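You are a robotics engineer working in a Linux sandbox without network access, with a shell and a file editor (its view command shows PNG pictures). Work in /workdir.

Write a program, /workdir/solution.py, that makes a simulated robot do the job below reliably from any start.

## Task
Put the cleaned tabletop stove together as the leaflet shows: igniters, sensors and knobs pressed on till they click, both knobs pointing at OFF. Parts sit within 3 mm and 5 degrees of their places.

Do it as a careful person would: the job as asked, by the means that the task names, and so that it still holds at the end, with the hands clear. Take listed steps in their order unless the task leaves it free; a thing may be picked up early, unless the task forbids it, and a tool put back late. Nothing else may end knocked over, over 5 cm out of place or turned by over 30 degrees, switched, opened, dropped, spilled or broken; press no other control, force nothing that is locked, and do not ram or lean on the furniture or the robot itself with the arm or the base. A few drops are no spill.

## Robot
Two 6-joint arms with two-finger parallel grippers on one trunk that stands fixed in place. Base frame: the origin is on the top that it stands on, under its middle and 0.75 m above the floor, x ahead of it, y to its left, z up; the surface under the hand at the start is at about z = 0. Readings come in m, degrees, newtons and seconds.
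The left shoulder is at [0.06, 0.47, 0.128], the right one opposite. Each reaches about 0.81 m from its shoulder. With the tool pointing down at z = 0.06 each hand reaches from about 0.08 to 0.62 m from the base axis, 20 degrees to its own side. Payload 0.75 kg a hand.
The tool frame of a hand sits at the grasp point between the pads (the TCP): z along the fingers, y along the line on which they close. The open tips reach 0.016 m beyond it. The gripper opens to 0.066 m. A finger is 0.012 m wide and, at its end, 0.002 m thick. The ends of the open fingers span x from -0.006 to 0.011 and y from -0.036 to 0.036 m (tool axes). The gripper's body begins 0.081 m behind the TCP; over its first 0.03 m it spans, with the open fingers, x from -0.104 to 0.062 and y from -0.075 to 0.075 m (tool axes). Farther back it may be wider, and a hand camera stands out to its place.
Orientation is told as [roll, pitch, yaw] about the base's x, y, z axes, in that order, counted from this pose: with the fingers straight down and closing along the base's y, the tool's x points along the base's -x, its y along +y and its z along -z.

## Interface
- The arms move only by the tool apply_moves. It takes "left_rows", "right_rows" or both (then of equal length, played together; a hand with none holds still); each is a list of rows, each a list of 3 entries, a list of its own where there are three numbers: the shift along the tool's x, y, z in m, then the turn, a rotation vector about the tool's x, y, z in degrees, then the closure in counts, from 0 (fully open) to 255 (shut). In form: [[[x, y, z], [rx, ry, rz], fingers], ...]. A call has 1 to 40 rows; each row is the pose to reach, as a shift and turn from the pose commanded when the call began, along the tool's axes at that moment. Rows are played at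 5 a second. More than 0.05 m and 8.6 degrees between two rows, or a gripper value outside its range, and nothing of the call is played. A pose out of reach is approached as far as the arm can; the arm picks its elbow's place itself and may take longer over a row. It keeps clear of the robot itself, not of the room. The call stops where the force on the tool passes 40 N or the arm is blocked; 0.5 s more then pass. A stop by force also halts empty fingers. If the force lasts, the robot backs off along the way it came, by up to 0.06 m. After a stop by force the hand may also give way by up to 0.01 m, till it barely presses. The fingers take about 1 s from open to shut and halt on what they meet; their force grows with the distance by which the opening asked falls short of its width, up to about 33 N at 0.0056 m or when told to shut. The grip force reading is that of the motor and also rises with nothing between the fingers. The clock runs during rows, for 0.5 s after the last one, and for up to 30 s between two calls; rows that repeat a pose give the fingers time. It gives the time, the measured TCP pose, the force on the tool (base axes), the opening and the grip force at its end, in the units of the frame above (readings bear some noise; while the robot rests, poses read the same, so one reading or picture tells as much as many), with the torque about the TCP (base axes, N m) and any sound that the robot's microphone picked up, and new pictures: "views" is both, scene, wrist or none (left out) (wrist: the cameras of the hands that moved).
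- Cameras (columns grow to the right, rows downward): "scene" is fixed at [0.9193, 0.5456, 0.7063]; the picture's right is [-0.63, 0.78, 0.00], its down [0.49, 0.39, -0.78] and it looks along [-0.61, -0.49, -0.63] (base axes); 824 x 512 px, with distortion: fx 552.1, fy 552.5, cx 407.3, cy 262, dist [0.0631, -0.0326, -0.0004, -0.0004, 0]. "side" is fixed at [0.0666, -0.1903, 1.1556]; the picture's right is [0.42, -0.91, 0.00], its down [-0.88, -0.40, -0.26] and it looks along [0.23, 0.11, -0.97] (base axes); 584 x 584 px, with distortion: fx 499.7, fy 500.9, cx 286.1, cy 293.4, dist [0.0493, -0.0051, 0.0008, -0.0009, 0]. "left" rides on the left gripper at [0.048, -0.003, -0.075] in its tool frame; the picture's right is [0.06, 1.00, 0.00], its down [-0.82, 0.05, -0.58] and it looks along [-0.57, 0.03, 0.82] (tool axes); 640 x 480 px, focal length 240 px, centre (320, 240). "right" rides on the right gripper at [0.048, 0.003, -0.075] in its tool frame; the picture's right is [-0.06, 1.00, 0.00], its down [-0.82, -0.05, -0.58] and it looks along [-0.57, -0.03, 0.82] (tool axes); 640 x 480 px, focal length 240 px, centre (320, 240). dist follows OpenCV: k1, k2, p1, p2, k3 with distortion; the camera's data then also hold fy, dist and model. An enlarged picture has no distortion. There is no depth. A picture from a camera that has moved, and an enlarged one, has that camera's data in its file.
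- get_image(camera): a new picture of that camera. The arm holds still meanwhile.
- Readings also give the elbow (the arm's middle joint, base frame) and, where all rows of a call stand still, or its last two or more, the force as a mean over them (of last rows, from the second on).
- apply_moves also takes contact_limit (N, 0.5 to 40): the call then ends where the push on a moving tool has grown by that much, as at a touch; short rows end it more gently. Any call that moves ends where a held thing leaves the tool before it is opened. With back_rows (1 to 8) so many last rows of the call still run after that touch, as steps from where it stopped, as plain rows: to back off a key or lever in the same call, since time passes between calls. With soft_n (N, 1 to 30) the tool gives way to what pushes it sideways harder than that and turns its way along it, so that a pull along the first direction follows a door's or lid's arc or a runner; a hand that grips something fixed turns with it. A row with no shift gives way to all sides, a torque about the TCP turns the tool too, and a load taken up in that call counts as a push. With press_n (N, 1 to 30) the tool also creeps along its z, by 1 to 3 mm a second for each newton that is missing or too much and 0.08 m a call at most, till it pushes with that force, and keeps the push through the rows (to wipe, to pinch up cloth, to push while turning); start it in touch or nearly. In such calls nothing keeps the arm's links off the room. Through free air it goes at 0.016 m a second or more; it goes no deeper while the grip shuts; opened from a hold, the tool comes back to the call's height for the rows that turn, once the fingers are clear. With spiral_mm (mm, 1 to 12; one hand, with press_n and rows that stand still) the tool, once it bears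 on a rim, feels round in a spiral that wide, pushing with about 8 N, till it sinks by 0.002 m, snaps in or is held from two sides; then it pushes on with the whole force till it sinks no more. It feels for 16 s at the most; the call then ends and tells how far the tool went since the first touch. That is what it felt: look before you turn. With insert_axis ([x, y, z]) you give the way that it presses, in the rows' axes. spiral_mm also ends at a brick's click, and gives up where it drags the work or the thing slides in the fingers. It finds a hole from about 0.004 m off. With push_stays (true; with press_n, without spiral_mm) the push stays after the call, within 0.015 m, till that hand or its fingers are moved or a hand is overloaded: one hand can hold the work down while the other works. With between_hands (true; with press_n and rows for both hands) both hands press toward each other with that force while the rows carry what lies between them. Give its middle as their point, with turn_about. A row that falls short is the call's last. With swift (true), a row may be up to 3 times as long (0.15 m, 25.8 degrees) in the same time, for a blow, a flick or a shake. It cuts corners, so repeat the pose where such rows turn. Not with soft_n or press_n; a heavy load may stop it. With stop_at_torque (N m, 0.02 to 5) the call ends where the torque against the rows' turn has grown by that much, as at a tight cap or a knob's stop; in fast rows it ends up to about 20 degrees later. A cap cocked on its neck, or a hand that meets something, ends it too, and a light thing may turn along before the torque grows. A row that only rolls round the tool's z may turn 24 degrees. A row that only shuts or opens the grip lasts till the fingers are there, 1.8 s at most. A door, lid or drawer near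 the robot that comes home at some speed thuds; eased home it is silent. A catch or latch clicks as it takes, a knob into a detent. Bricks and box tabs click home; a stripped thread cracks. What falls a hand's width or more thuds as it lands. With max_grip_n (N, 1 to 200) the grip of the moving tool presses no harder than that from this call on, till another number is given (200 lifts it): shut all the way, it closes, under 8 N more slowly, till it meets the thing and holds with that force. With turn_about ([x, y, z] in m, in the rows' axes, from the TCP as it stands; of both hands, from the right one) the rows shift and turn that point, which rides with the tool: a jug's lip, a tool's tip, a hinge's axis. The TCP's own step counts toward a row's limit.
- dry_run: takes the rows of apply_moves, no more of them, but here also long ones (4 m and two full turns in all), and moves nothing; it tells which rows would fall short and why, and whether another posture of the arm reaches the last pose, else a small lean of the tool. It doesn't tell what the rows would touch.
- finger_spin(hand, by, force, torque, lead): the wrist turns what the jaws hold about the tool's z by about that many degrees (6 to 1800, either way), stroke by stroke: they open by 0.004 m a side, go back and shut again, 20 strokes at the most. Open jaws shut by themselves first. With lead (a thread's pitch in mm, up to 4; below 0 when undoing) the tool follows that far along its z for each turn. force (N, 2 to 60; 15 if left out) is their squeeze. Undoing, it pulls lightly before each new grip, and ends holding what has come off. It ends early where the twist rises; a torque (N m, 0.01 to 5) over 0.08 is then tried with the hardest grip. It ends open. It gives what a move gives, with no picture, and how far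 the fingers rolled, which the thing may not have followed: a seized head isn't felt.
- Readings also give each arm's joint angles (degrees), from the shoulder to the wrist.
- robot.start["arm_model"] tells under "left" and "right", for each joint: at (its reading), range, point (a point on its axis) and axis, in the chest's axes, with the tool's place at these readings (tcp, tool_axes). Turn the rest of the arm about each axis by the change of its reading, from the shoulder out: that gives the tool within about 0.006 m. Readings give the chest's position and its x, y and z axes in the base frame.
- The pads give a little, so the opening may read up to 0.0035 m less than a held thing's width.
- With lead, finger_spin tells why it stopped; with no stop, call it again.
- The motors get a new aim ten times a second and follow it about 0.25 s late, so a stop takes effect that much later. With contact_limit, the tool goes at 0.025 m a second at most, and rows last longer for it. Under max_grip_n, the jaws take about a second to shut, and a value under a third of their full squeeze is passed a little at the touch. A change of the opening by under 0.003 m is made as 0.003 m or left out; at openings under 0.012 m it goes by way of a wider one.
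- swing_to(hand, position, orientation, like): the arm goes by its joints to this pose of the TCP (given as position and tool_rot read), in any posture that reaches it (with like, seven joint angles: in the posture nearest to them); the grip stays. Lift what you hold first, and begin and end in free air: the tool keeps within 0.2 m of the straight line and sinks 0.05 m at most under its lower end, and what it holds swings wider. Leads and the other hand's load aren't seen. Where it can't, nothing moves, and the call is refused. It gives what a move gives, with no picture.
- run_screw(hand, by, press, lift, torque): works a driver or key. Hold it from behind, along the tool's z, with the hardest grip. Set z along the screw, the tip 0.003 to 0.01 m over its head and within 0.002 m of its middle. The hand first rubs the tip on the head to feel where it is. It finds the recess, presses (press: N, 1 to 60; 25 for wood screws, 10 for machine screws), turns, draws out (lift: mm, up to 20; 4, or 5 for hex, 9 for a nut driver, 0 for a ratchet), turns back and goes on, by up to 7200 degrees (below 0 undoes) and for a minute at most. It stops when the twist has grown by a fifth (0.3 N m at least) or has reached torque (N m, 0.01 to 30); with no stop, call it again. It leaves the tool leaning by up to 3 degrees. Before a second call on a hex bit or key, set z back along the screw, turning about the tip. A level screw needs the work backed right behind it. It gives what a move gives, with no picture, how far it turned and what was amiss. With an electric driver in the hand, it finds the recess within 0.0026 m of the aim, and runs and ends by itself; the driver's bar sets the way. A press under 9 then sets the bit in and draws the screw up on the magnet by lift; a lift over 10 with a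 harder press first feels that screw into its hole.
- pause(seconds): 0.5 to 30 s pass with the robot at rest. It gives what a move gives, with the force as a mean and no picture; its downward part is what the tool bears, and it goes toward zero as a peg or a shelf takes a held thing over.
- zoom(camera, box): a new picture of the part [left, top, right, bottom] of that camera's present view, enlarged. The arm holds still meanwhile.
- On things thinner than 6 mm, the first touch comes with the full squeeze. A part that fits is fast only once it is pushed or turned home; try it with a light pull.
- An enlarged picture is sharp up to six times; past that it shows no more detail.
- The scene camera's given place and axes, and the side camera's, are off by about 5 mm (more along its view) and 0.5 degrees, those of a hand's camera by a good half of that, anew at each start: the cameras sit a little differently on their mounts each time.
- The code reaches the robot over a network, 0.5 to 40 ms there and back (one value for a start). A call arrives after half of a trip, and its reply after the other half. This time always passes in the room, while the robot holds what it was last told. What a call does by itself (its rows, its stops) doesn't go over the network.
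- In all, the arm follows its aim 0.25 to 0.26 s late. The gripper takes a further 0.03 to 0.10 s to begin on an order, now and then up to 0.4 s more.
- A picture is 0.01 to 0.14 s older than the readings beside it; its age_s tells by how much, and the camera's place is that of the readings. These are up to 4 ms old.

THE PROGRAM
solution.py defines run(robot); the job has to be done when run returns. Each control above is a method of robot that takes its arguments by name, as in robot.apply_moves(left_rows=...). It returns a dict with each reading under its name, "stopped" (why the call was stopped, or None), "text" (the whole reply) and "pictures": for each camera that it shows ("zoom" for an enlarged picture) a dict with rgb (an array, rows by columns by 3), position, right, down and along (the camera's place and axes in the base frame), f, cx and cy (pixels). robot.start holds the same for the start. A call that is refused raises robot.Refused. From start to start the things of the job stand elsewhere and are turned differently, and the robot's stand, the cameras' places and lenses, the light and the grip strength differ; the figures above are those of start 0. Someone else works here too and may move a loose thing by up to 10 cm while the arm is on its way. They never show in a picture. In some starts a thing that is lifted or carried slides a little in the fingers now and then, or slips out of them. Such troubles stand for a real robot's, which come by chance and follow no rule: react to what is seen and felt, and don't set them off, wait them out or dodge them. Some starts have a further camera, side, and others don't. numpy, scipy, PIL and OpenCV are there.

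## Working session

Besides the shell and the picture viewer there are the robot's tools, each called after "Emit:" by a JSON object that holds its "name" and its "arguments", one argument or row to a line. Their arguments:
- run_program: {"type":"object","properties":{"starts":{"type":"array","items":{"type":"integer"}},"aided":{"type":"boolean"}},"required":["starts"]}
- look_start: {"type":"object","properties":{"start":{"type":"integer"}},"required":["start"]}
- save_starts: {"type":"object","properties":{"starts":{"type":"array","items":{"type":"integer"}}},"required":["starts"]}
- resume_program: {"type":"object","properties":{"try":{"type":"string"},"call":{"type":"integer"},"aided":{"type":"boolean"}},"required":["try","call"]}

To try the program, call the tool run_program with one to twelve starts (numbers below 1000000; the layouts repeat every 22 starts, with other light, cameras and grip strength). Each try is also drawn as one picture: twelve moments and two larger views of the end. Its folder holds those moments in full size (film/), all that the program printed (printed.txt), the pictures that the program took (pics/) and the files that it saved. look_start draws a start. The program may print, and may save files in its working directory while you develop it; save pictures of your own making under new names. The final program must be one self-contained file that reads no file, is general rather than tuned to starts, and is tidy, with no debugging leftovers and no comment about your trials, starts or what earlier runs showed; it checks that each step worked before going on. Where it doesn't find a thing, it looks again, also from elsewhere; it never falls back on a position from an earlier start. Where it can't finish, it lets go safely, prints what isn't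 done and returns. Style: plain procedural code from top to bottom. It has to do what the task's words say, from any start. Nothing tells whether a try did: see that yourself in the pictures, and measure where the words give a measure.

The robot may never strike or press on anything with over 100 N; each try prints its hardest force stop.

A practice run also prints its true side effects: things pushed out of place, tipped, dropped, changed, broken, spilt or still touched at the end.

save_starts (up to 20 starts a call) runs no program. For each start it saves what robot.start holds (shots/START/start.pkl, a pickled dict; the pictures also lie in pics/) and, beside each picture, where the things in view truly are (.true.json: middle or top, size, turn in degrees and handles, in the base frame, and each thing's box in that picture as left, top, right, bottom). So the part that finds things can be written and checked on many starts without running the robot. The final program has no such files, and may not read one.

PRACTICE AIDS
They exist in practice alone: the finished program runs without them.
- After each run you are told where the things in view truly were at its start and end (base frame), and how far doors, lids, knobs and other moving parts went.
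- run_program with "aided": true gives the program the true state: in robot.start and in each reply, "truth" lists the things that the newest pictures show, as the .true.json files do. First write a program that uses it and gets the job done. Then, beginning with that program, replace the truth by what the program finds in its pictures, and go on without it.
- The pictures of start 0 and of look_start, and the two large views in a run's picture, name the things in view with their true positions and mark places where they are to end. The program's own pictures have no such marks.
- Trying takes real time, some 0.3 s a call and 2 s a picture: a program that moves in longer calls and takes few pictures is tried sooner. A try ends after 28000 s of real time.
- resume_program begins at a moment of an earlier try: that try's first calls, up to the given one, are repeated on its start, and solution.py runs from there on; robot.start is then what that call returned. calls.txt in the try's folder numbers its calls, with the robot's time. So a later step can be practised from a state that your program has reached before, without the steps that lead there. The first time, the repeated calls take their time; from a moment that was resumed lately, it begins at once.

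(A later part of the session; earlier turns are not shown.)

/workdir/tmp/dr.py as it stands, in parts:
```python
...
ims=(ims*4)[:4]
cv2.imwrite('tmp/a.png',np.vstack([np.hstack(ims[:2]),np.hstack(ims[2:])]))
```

Emit:
{"name": "run_program", "arguments": {
  "starts": [21,15,18,19,52],
  "aided": false
}}

```text
start 21: the program ran to its end; ended at 963 s after 558 calls; force stops 0; side effects: none; picture: runs/034_start21/film.png
truly, at the start (base frame, m): drip ring middle [0.456, 0.246, 0.008], turned -96.0 degrees; large burner base middle [0.134, 0.325, 0.014], turned -119.0 degrees; large flame ring middle [0.35, 0.38, 0.008], turned -104.0 degrees; large burner cap middle [0.254, 0.486, 0.007], turned -74.0 degrees; pan support middle [0.295, 0.233, 0.034], turned -90.0 degrees; knob bezel middle [0.164, 0.118, 0.004], turned -101.0 degrees; drip ring middle [0.496, -0.363, 0.008], turned -78.0 degrees; small burner base middle [0.268, -0.505, 0.014], turned -92.0 degrees; small flame ring middle [0.377, -0.469, 0.008], turned -84.0 degrees; small burner cap middle [0.537, -0.499, 0.007], turned -105.0 degrees; pan support middle [0.27, -0.352, 0.034], turned -90.0 degrees; knob bezel middle [0.232, -0.238, 0.004], turned -97.0 degrees; igniter middle [0.258, -0.14, 0.017], turned 170.0 degrees; flame sensor middle [0.194, -0.032, 0.017], turned 158.0 degrees; stove knob middle [0.23, 0.023, 0.013], turned -135.0 degrees; igniter middle [0.247, -0.064, 0.017], turned 175.0 degrees
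truly, at the end (base frame, m): drip ring middle [0.427, 0.037, 0.066], turned -50.0 degrees; large burner base middle [0.428, 0.037, 0.077], turned 46.0 degrees; large flame ring middle [0.428, 0.037, 0.093], turned -180.0 degrees; large burner cap middle [0.428, 0.037, 0.102], turned 136.0 degrees; pan support middle [0.428, 0.036, 0.092], turned -180.0 degrees; knob bezel middle [0.31, 0.037, 0.062], turned -41.0 degrees; drip ring middle [0.428, -0.147, 0.066], turned -67.0 degrees; small burner base middle [0.428, -0.147, 0.077], turned -61.0 degrees; small flame ring middle [0.428, -0.147, 0.093], turned 37.0 degrees; small burner cap middle [0.428, -0.147, 0.102], turned -75.0 degrees; pan support middle [0.429, -0.146, 0.092], turned 0.0 degrees; knob bezel middle [0.31, -0.147, 0.062], turned -97.0 degrees; igniter middle [0.402, -0.119, 0.08], turned -58.0 degrees; flame sensor middle [0.402, 0.009, 0.08], turned 139.0 degrees; stove knob middle [0.31, 0.037, 0.079], turned -90.0 degrees; igniter middle [0.402, 0.065, 0.08], turned 159.0 degrees
The stove is put together.

start 15: the program ran to its end; ended at 952 s after 558 calls; force stops 0; side effects: none; picture: runs/034_start15/film.png
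truly, at the start (base frame, m): drip ring middle [0.492, 0.253, 0.008], turned -90.0 degrees; large burner base middle [0.23, 0.364, 0.014], turned -86.0 degrees; large flame ring middle [0.329, 0.373, 0.008], turned -109.0 degrees; large burner cap middle [0.2, 0.458, 0.007], turned -63.0 degrees; pan support middle [0.294, 0.24, 0.034], turned -89.0 degrees; knob bezel middle [0.173, 0.101, 0.004], turned -69.0 degrees; drip ring middle [0.456, -0.394, 0.008], turned -98.0 degrees; small burner base middle [0.25, -0.5, 0.014], turned -83.0 degrees; small flame ring middle [0.321, -0.498, 0.008], turned -98.0 degrees; small burner cap middle [0.338, -0.387, 0.007], turned -102.0 degrees; pan support middle [0.209, -0.357, 0.034], turned -95.0 degrees; knob bezel middle [0.14, -0.166, 0.004], turned -77.0 degrees; igniter middle [0.248, -0.017, 0.017], turned 175.0 degrees; flame sensor middle [0.196, -0.042, 0.017], turned -161.0 degrees; stove knob middle [0.221, 0.033, 0.013], turned -146.0 degrees; igniter middle [0.247, -0.11, 0.017], turned 168.0 degrees
truly, at the end (base frame, m): drip ring middle [0.428, 0.037, 0.066], turned -119.0 degrees; large burner base middle [0.428, 0.037, 0.077], turned -148.0 degrees; large flame ring middle [0.428, 0.037, 0.093], turned 126.0 degrees; large burner cap middle [0.428, 0.037, 0.102], turned 131.0 degrees; pan support middle [0.428, 0.036, 0.092], turned 180.0 degrees; knob bezel middle [0.31, 0.036, 0.062], turned 5.0 degrees; drip ring middle [0.428, -0.148, 0.066], turned -113.0 degrees; small burner base middle [0.428, -0.147, 0.077], turned 38.0 degrees; small flame ring middle [0.428, -0.147, 0.093], turned 8.0 degrees; small burner cap middle [0.428, -0.146, 0.102], turned -88.0 degrees; pan support middle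 [0.428, -0.147, 0.092], turned -90.0 degrees; knob bezel middle [0.309, -0.147, 0.062], turned -153.0 degrees; igniter middle [0.402, 0.065, 0.08], turned 121.0 degrees; flame sensor middle [0.402, 0.009, 0.08], turned -172.0 degrees; stove knob middle [0.31, 0.037, 0.079], turned -90.0 degrees; igniter middle [0.402, -0.119, 0.08], turned -73.0 degrees
The stove is put together.

start 18: the program ran to its end; ended at 896 s after 546 calls; force stops 0; side effects: none; picture: runs/034_start18/film.png
truly, at the start (base frame, m): drip ring middle [0.492, 0.162, 0.008], turned -90.0 degrees; large burner base middle [0.163, 0.173, 0.014], turned -69.0 degrees; large flame ring middle [0.336, 0.265, 0.008], turned -90.0 degrees; large burner cap middle [0.267, 0.35, 0.007], turned -112.0 degrees; pan support middle [0.298, 0.146, 0.034], turned -91.0 degrees; knob bezel middle [0.174, 0.051, 0.004], turned -79.0 degrees; drip ring middle [0.434, -0.437, 0.008], turned -96.0 degrees; small burner base middle [0.2, -0.58, 0.014], turned -81.0 degrees; small flame ring middle [0.356, -0.604, 0.008], turned -79.0 degrees; small burner cap middle [0.472, -0.564, 0.007], turned -72.0 degrees; pan support middle [0.261, -0.448, 0.034], turned -91.0 degrees; knob bezel middle [0.216, -0.326, 0.004], turned -105.0 degrees; igniter middle [0.212, -0.044, 0.017], turned 148.0 degrees; flame sensor middle [0.2, -0.146, 0.017], turned 180.0 degrees; stove knob middle [0.176, -0.098, 0.013], turned -93.0 degrees; igniter middle [0.254, -0.164, 0.017], turned -170.0 degrees
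truly, at the end (base frame, m): drip ring middle [0.428, -0.064, 0.066], turned -76.0 degrees; large burner base middle [0.428, -0.063, 0.077], turned -41.0 degrees; large flame ring middle [0.428, -0.063, 0.093], turned -45.0 degrees; large burner cap middle [0.427, -0.062, 0.102], turned 143.0 degrees; pan support middle [0.429, -0.065, 0.092], turned -179.0 degrees; knob bezel middle [0.31, -0.063, 0.062], turned -79.0 degrees; drip ring middle [0.429, -0.247, 0.066], turned -85.0 degrees; small burner base middle [0.428, -0.247, 0.077], turned -22.0 degrees; small flame ring middle [0.428, -0.247, 0.093], turned -50.0 degrees; small burner cap middle [0.428, -0.247, 0.102], turned 3.0 degrees; pan support middle [0.428, -0.247, 0.092], turned -90.0 degrees; knob bezel middle [0.31, -0.248, 0.062], turned -120.0 degrees; igniter middle [0.402, -0.035, 0.08], turned 178.0 degrees; flame sensor middle [0.402, -0.091, 0.08], turned 134.0 degrees; stove knob middle [0.31, -0.063, 0.079], turned -90.0 degrees; igniter middle [0.402, -0.219, 0.08], turned -34.0 degrees
The stove is put together.

start 19: the program ran to its end; ended at 899 s after 533 calls; force stops 0; side effects: none; picture: runs/034_start19/film.png
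truly, at the start (base frame, m): drip ring middle [0.501, 0.149, 0.008], turned -98.0 degrees; large burner base middle [0.215, 0.269, 0.014], turned -104.0 degrees; large flame ring middle [0.342, 0.28, 0.008], turned -84.0 degrees; large burner cap middle [0.312, 0.391, 0.007], turned -101.0 degrees; pan support middle [0.305, 0.14, 0.034], turned -88.0 degrees; knob bezel middle [0.159, 0.013, 0.004], turned -113.0 degrees; drip ring middle [0.453, -0.434, 0.008], turned -98.0 degrees; small burner base middle [0.175, -0.576, 0.014], turned -68.0 degrees; small flame ring middle [0.345, -0.579, 0.008], turned -94.0 degrees; small burner cap middle [0.493, -0.574, 0.007], turned -123.0 degrees; pan support middle [0.273, -0.452, 0.034], turned -91.0 degrees; knob bezel middle [0.161, -0.304, 0.004], turned -83.0 degrees; igniter middle [0.257, -0.118, 0.017], turned 160.0 degrees; flame sensor middle [0.237, -0.087, 0.017], turned -177.0 degrees; stove knob middle [0.228, -0.036, 0.013], turned -112.0 degrees; igniter middle [0.256, -0.166, 0.017], turned 155.0 degrees
truly, at the end (base frame, m): drip ring middle [0.428, -0.064, 0.066], turned -98.0 degrees; large burner base middle [0.428, -0.063, 0.077], turned -150.0 degrees; large flame ring middle [0.427, -0.063, 0.093], turned -39.0 degrees; large burner cap middle [0.426, -0.062, 0.102], turned -56.0 degrees; pan support middle [0.428, -0.065, 0.092], turned 1.0 degrees; knob bezel middle [0.31, -0.063, 0.062], turned 22.0 degrees; drip ring middle [0.428, -0.247, 0.066], turned -38.0 degrees; small burner base middle [0.427, -0.247, 0.077], turned -23.0 degrees; small flame ring middle [0.427, -0.247, 0.093], turned -19.0 degrees; small burner cap middle [0.427, -0.247, 0.102], turned -78.0 degrees;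 pan support middle [0.427, -0.247, 0.092], turned -90.0 degrees; knob bezel middle [0.31, -0.247, 0.062], turned -114.0 degrees; igniter middle [0.402, -0.035, 0.08], turned -79.0 degrees; flame sensor middle [0.402, -0.091, 0.08], turned 80.0 degrees; stove knob middle [0.31, -0.063, 0.079], turned -90.0 degrees; igniter middle [0.402, -0.219, 0.08], turned 96.0 degrees
The stove is put together.

start 52: the program ran to its end; ended at 930 s after 564 calls; force stops 0; side effects: none; picture: runs/034_start52/film.png
truly, at the start (base frame, m): drip ring middle [0.465, 0.153, 0.008], turned -88.0 degrees; large burner base middle [0.163, 0.189, 0.014], turned -123.0 degrees; large flame ring middle [0.338, 0.273, 0.008], turned -65.0 degrees; large burner cap middle [0.284, 0.381, 0.007], turned -109.0 degrees; pan support middle [0.297, 0.142, 0.034], turned -86.0 degrees; knob bezel middle [0.178, 0.042, 0.004], turned -117.0 degrees; drip ring middle [0.465, -0.443, 0.008], turned -90.0 degrees; small burner base middle [0.188, -0.576, 0.014], turned -86.0 degrees; small flame ring middle [0.371, -0.602, 0.008], turned -76.0 degrees; small burner cap middle [0.514, -0.559, 0.007], turned -98.0 degrees; pan support middle [0.276, -0.456, 0.034], turned -95.0 degrees; knob bezel middle [0.194, -0.337, 0.004], turned -77.0 degrees; igniter middle [0.218, -0.128, 0.017], turned 180.0 degrees; flame sensor middle [0.187, -0.154, 0.017], turned 156.0 degrees; stove knob middle [0.195, -0.045, 0.013], turned -141.0 degrees; igniter middle [0.242, -0.064, 0.017], turned -176.0 degrees
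truly, at the end (base frame, m): drip ring middle [0.428, -0.063, 0.066], turned -91.0 degrees; large burner base middle [0.428, -0.063, 0.077], turned -48.0 degrees; large flame ring middle [0.429, -0.063, 0.093], turned -19.0 degrees; large burner cap middle [0.429, -0.063, 0.102], turned 131.0 degrees; pan support middle [0.428, -0.064, 0.092], turned 1.0 degrees; knob bezel middle [0.31, -0.063, 0.062], turned 169.0 degrees; drip ring middle [0.428, -0.247, 0.066], turned -33.0 degrees; small burner base middle [0.428, -0.247, 0.077], turned 5.0 degrees; small flame ring middle [0.428, -0.246, 0.093], turned 27.0 degrees; small burner cap middle [0.429, -0.247, 0.102], turned -69.0 degrees; pan support middle [0.428, -0.247, 0.092], turned -90.0 degrees; knob bezel middle [0.31, -0.246, 0.062], turned -92.0 degrees; igniter middle [0.402, -0.219, 0.08], turned -90.0 degrees; flame sensor middle [0.402, -0.091, 0.08], turned 150.0 degrees; stove knob middle [0.31, -0.063, 0.079], turned -90.0 degrees; igniter middle [0.402, -0.035, 0.08], turned -55.0 degrees
The stove is put together.
```

```bash
cd /workdir && ls runs/034_start21/film; cat > tmp/ends.py <<'E'
import cv2,numpy as np,sys,glob,json
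rows=[]
for r in sys.argv[1:]:
    f=cv2.imread(f'runs/{r}/film.png')
    zs=sorted(glob.glob(f'runs/{r}/pics/*.png'))
    a=cv2.resize(cv2.imread(zs[-1]),(400,300))
    last=cv2.imread(sorted(glob.glob(f'runs/{r}/film/*'))[-1]); h,w=last.shape[:2]
    b=cv2.resize(last[int(.42*h):int(.78*h),int(.3*w):int(.66*w)],(480,300),interpolation=cv2.INTER_CUBIC)
    cv2.putText(b,r,(4,20),0,.7,(0,255,0),2)
    rows.append(np.hstack([b,a]))
if len(rows)%2: rows.append(0*rows[0])
cv2.imwrite('tmp/a.png',np.vstack([np.hstack(rows[i:i+2]) for i in range(0,len(rows),2)]))
E
python3 tmp/ends.py 034_start21 034_start15 034_start18 034_start19 034_start52; md5sum solution.py
```

```text
00_0s.png
01_46s.png
02_77s.png
03_125s.png
04_178s.png
05_226s.png
06_322s.png
07_408s.png
08_561s.png
09_774s.png
10_864s.png
11_963s.png
2d80b2dd971a9e332a5a85e29a6fd57b  solution.py
```

View /workdir/tmp/a.png

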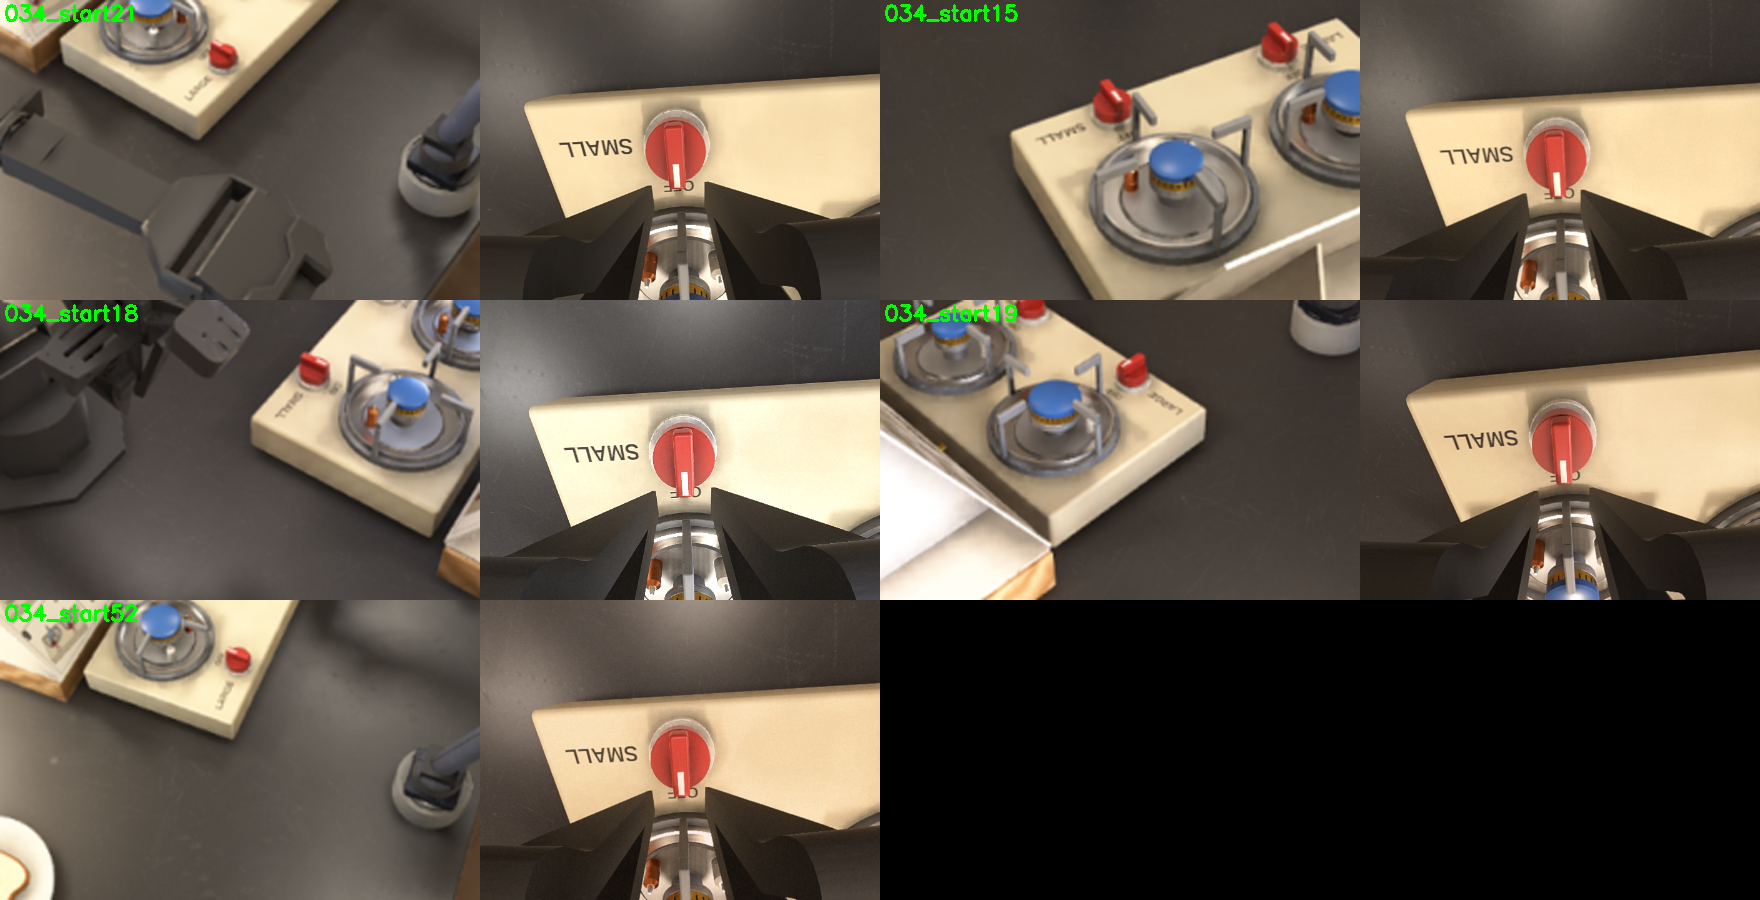

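Emit:
{"name": "run_program", "arguments": {
  "starts": [160,163,167,178,181],
  "aided": false
}}

```text
start 160: the program ran to its end; ended at 890 s after 535 calls; force stops 0; side effects: none; picture: runs/035_start160/film.png
truly, at the start (base frame, m): drip ring middle [0.465, 0.15, 0.008], turned -78.0 degrees; large burner base middle [0.159, 0.274, 0.014], turned -80.0 degrees; large flame ring middle [0.336, 0.265, 0.008], turned -90.0 degrees; large burner cap middle [0.325, 0.345, 0.007], turned -113.0 degrees; pan support middle [0.278, 0.138, 0.034], turned -94.0 degrees; knob bezel middle [0.182, 0.016, 0.004], turned -97.0 degrees; drip ring middle [0.433, -0.428, 0.008], turned -92.0 degrees; small burner base middle [0.175, -0.597, 0.014], turned -106.0 degrees; small flame ring middle [0.372, -0.604, 0.008], turned -96.0 degrees; small burner cap middle [0.454, -0.55, 0.007], turned -93.0 degrees; pan support middle [0.271, -0.455, 0.034], turned -88.0 degrees; knob bezel middle [0.184, -0.333, 0.004], turned -81.0 degrees; igniter middle [0.251, -0.12, 0.017], turned 177.0 degrees; flame sensor middle [0.189, -0.16, 0.017], turned -172.0 degrees; stove knob middle [0.22, -0.056, 0.013], turned -95.0 degrees; igniter middle [0.235, -0.176, 0.017], turned -179.0 degrees
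truly, at the end (base frame, m): drip ring middle [0.429, -0.063, 0.066], turned -77.0 degrees; large burner base middle [0.428, -0.063, 0.077], turned -19.0 degrees; large flame ring middle [0.427, -0.062, 0.093], turned -43.0 degrees; large burner cap middle [0.427, -0.062, 0.102], turned 94.0 degrees; pan support middle [0.429, -0.064, 0.092], turned 1.0 degrees; knob bezel middle [0.31, -0.063, 0.062], turned -168.0 degrees; drip ring middle [0.427, -0.247, 0.066], turned -108.0 degrees; small burner base middle [0.428, -0.247, 0.077], turned -45.0 degrees; small flame ring middle [0.427, -0.248, 0.093], turned -66.0 degrees; small burner cap middle [0.427, -0.248, 0.102], turned -33.0 degrees; pan support middle [0.427, -0.247, 0.092], turned -90.0 degrees; knob bezel middle [0.31, -0.247, 0.062], turned -126.0 degrees; igniter middle [0.402, -0.035, 0.08], turned -65.0 degrees; flame sensor middle [0.402, -0.275, 0.08], turned -151.0 degrees; stove knob middle [0.31, -0.063, 0.079], turned -90.0 degrees; igniter middle [0.402, -0.219, 0.08], turned 136.0 degrees
The stove is put together.

start 163: the program ran to its end; ended at 896 s after 542 calls; force stops 0; side effects: none; picture: runs/035_start163/film.png
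truly, at the start (base frame, m): drip ring middle [0.501, 0.139, 0.008], turned -95.0 degrees; large burner base middle [0.118, 0.136, 0.014], turned -91.0 degrees; large flame ring middle [0.338, 0.264, 0.008], turned -82.0 degrees; large burner cap middle [0.342, 0.363, 0.007], turned -109.0 degrees; pan support middle [0.295, 0.133, 0.034], turned -90.0 degrees; knob bezel middle [0.173, -0.005, 0.004], turned -81.0 degrees; drip ring middle [0.455, -0.434, 0.008], turned -86.0 degrees; small burner base middle [0.178, -0.584, 0.014], turned -116.0 degrees; small flame ring middle [0.338, -0.589, 0.008], turned -87.0 degrees; small burner cap middle [0.559, -0.568, 0.007], turned -123.0 degrees; pan support middle [0.28, -0.456, 0.034], turned -88.0 degrees; knob bezel middle [0.223, -0.342, 0.004], turned -90.0 degrees; igniter middle [0.196, -0.176, 0.017], turned -179.0 degrees; flame sensor middle [0.191, -0.135, 0.017], turned -169.0 degrees; stove knob middle [0.185, -0.081, 0.013], turned -121.0 degrees; igniter middle [0.228, -0.167, 0.017], turned 172.0 degrees
truly, at the end (base frame, m): drip ring middle [0.427, -0.064, 0.066], turned -96.0 degrees; large burner base middle [0.428, -0.063, 0.077], turned -17.0 degrees; large flame ring middle [0.428, -0.062, 0.093], turned -22.0 degrees; large burner cap middle [0.428, -0.062, 0.102], turned -50.0 degrees; pan support middle [0.428, -0.063, 0.092], turned -180.0 degrees; knob bezel middle [0.309, -0.063, 0.062], turned 174.0 degrees; drip ring middle [0.428, -0.247, 0.066], turned -29.0 degrees; small burner base middle [0.428, -0.247, 0.077], turned -57.0 degrees; small flame ring middle [0.429, -0.247, 0.093], turned -28.0 degrees; small burner cap middle [0.428, -0.247, 0.102], turned -93.0 degrees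; pan support middle [0.428, -0.247, 0.092], turned -90.0 degrees; knob bezel middle [0.31, -0.248, 0.062], turned -106.0 degrees; igniter middle [0.402, -0.035, 0.08], turned -105.0 degrees; flame sensor middle [0.402, -0.091, 0.08], turned 122.0 degrees; stove knob middle [0.31, -0.063, 0.079], turned -90.0 degrees; igniter middle [0.402, -0.219, 0.08], turned 51.0 degrees
The stove is put together.

start 167: the program ran to its end; ended at 890 s after 529 calls; force stops 0; side effects: none; picture: runs/035_start167/film.png
truly, at the start (base frame, m): drip ring middle [0.502, 0.139, 0.008], turned -95.0 degrees; large burner base middle [0.217, 0.276, 0.014], turned -86.0 degrees; large flame ring middle [0.336, 0.26, 0.008], turned -93.0 degrees; large burner cap middle [0.282, 0.395, 0.007], turned -62.0 degrees; pan support middle [0.281, 0.137, 0.034], turned -87.0 degrees; knob bezel middle [0.178, 0.022, 0.004], turned -66.0 degrees; drip ring middle [0.48, -0.458, 0.008], turned -97.0 degrees; small burner base middle [0.181, -0.598, 0.014], turned -69.0 degrees; small flame ring middle [0.431, -0.581, 0.008], turned -120.0 degrees; small burner cap middle [0.51, -0.592, 0.007], turned -59.0 degrees; pan support middle [0.27, -0.454, 0.034], turned -96.0 degrees; knob bezel middle [0.121, -0.211, 0.004], turned -114.0 degrees; igniter middle [0.236, -0.209, 0.017], turned 166.0 degrees; flame sensor middle [0.195, -0.164, 0.017], turned 171.0 degrees; stove knob middle [0.189, -0.068, 0.013], turned -94.0 degrees; igniter middle [0.204, -0.213, 0.017], turned -179.0 degrees
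truly, at the end (base frame, m): drip ring middle [0.427, -0.062, 0.066], turned -94.0 degrees; large burner base middle [0.428, -0.063, 0.077], turned -131.0 degrees; large flame ring middle [0.427, -0.062, 0.093], turned -47.0 degrees; large burner cap middle [0.427, -0.062, 0.102], turned -164.0 degrees; pan support middle [0.428, -0.062, 0.092], turned -179.0 degrees; knob bezel middle [0.31, -0.063, 0.062], turned -156.0 degrees; drip ring middle [0.428, -0.247, 0.066], turned -69.0 degrees; small burner base middle [0.428, -0.247, 0.077], turned -9.0 degrees; small flame ring middle [0.427, -0.248, 0.093], turned -74.0 degrees; small burner cap middle [0.427, -0.247, 0.102], turned 1.0 degrees; pan support middle [0.427, -0.246, 0.092], turned -90.0 degrees; knob bezel middle [0.31, -0.247, 0.062], turned 170.0 degrees; igniter middle [0.402, -0.219, 0.08], turned 121.0 degrees; flame sensor middle [0.402, -0.275, 0.08], turned 92.0 degrees; stove knob middle [0.31, -0.063, 0.079], turned -90.0 degrees; igniter middle [0.402, -0.035, 0.08], turned -90.0 degrees
The stove is put together.

start 178: the program ran to its end; ended at 951 s after 559 calls; force stops 0; side effects: none; picture: runs/035_start178/film.png
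truly, at the start (base frame, m): drip ring middle [0.531, 0.245, 0.008], turned -90.0 degrees; large burner base middle [0.218, 0.376, 0.014], turned -113.0 degrees; large flame ring middle [0.344, 0.271, 0.008], turned -109.0 degrees; large burner cap middle [0.347, 0.501, 0.007], turned -97.0 degrees; pan support middle [0.201, 0.236, 0.034], turned -89.0 degrees; knob bezel middle [0.142, 0.023, 0.004], turned -89.0 degrees; drip ring middle [0.508, -0.352, 0.008], turned -86.0 degrees; small burner base middle [0.241, -0.505, 0.014], turned -103.0 degrees; small flame ring middle [0.37, -0.488, 0.008], turned -118.0 degrees; small burner cap middle [0.48, -0.462, 0.007], turned -87.0 degrees; pan support middle [0.29, -0.36, 0.034], turned -93.0 degrees; knob bezel middle [0.167, -0.239, 0.004], turned -59.0 degrees; igniter middle [0.239, -0.027, 0.017], turned -164.0 degrees; flame sensor middle [0.195, 0.011, 0.017], turned -166.0 degrees; stove knob middle [0.213, 0.069, 0.013], turned -117.0 degrees; igniter middle [0.255, -0.121, 0.017], turned 171.0 degrees
truly, at the end (base frame, m): drip ring middle [0.428, 0.037, 0.066], turned -60.0 degrees; large burner base middle [0.428, 0.036, 0.077], turned 99.0 degrees; large flame ring middle [0.428, 0.037, 0.093], turned 177.0 degrees; large burner cap middle [0.428, 0.037, 0.102], turned -156.0 degrees; pan support middle [0.429, 0.036, 0.092], turned 0.0 degrees; knob bezel middle [0.31, 0.037, 0.062], turned -163.0 degrees; drip ring middle [0.428, -0.148, 0.066], turned -104.0 degrees; small burner base middle [0.428, -0.147, 0.077], turned -87.0 degrees; small flame ring middle [0.428, -0.147, 0.093], turned -142.0 degrees; small burner cap middle [0.428, -0.147, 0.102], turned -56.0 degrees; pan support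 middle [0.427, -0.147, 0.092], turned 0.0 degrees; knob bezel middle [0.31, -0.147, 0.062], turned -133.0 degrees; igniter middle [0.402, 0.065, 0.08], turned 152.0 degrees; flame sensor middle [0.402, 0.009, 0.08], turned 180.0 degrees; stove knob middle [0.31, 0.037, 0.079], turned -90.0 degrees; igniter middle [0.402, -0.119, 0.08], turned 110.0 degrees
The stove is put together.

start 181: the program ran to its end; ended at 989 s after 562 calls; force stops 0; side effects: none; picture: runs/035_start181/film.png
truly, at the start (base frame, m): drip ring middle [0.532, 0.252, 0.008], turned -87.0 degrees; large burner base middle [0.165, 0.312, 0.014], turned -112.0 degrees; large flame ring middle [0.343, 0.353, 0.008], turned -97.0 degrees; large burner cap middle [0.213, 0.476, 0.007], turned -108.0 degrees; pan support middle [0.296, 0.234, 0.034], turned -90.0 degrees; knob bezel middle [0.17, 0.133, 0.004], turned -97.0 degrees; drip ring middle [0.497, -0.346, 0.008], turned -89.0 degrees; small burner base middle [0.22, -0.498, 0.014], turned -90.0 degrees; small flame ring middle [0.427, -0.479, 0.008], turned -89.0 degrees; small burner cap middle [0.509, -0.463, 0.007], turned -66.0 degrees; pan support middle [0.266, -0.361, 0.034], turned -91.0 degrees; knob bezel middle [0.111, -0.122, 0.004], turned -58.0 degrees; igniter middle [0.251, -0.146, 0.017], turned 145.0 degrees; flame sensor middle [0.188, -0.023, 0.017], turned 180.0 degrees; stove knob middle [0.179, 0.058, 0.013], turned -143.0 degrees; igniter middle [0.24, -0.186, 0.017], turned -165.0 degrees
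truly, at the end (base frame, m): drip ring middle [0.428, 0.037, 0.066], turned -87.0 degrees; large burner base middle [0.428, 0.037, 0.077], turned -171.0 degrees; large flame ring middle [0.428, 0.037, 0.093], turned 158.0 degrees; large burner cap middle [0.427, 0.037, 0.102], turned -32.0 degrees; pan support middle [0.428, 0.037, 0.092], turned 90.0 degrees; knob bezel middle [0.31, 0.037, 0.062], turned -24.0 degrees; drip ring middle [0.428, -0.148, 0.066], turned -56.0 degrees; small burner base middle [0.428, -0.148, 0.077], turned -89.0 degrees; small flame ring middle [0.428, -0.147, 0.093], turned -119.0 degrees; small burner cap middle [0.428, -0.147, 0.102], turned -35.0 degrees; pan support middle [0.429, -0.147, 0.092], turned -90.0 degrees; knob bezel middle [0.31, -0.147, 0.062], turned -133.0 degrees; igniter middle [0.402, 0.065, 0.08], turned -101.0 degrees; flame sensor middle [0.402, 0.009, 0.08], turned 165.0 degrees; stove knob middle [0.31, 0.037, 0.079], turned -91.0 degrees; igniter middle [0.402, -0.119, 0.08], turned -45.0 degrees
The stove is put together.
```

```bash
cd /workdir && python3 - <<'E'
import cv2,numpy as np,glob
rows=[]
for r in ['035_start160','035_start163','035_start167','035_start178','035_start181']:
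    zs=sorted(glob.glob(f'runs/{r}/pics/*.png'))
    last=cv2.resize(cv2.imread(sorted(glob.glob(f'runs/{r}/film/*'))[-1]),(483,300))
    cv2.putText(last,r,(4,20),0,.7,(0,255,0),2)
    rows.append(np.hstack([last]+[cv2.resize(cv2.imread(zs[k]),(400,300)) for k in(-5,-1)]))
cv2.imwrite('tmp/a.png',np.vstack(rows))
E
cat runs/03[45]_*/printed.txt | sort | uniq -c; md5sum solution.py runs/03[45]_*/solution.py | cut -c1-32 | uniq -c
```

```text
     10 The stove is put together.
     11 2d80b2dd971a9e332a5a85e29a6fd57b
```

View /workdir/tmp/a.png

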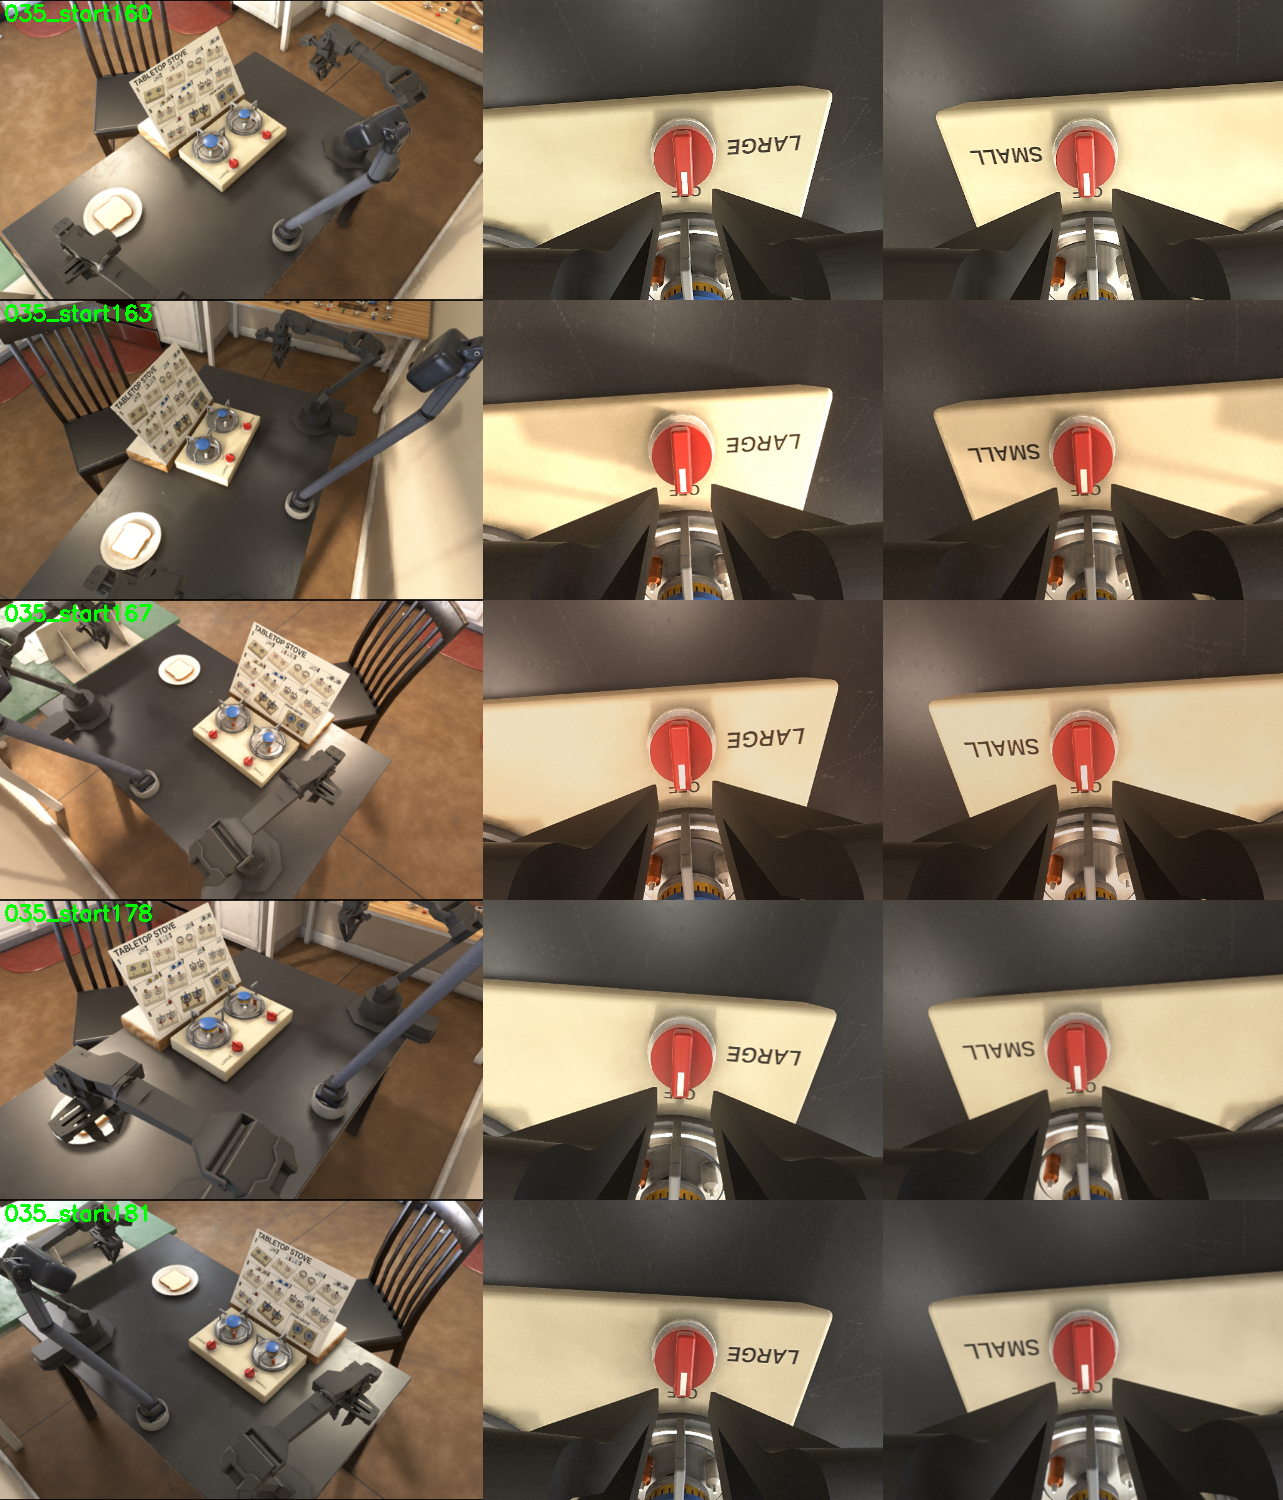

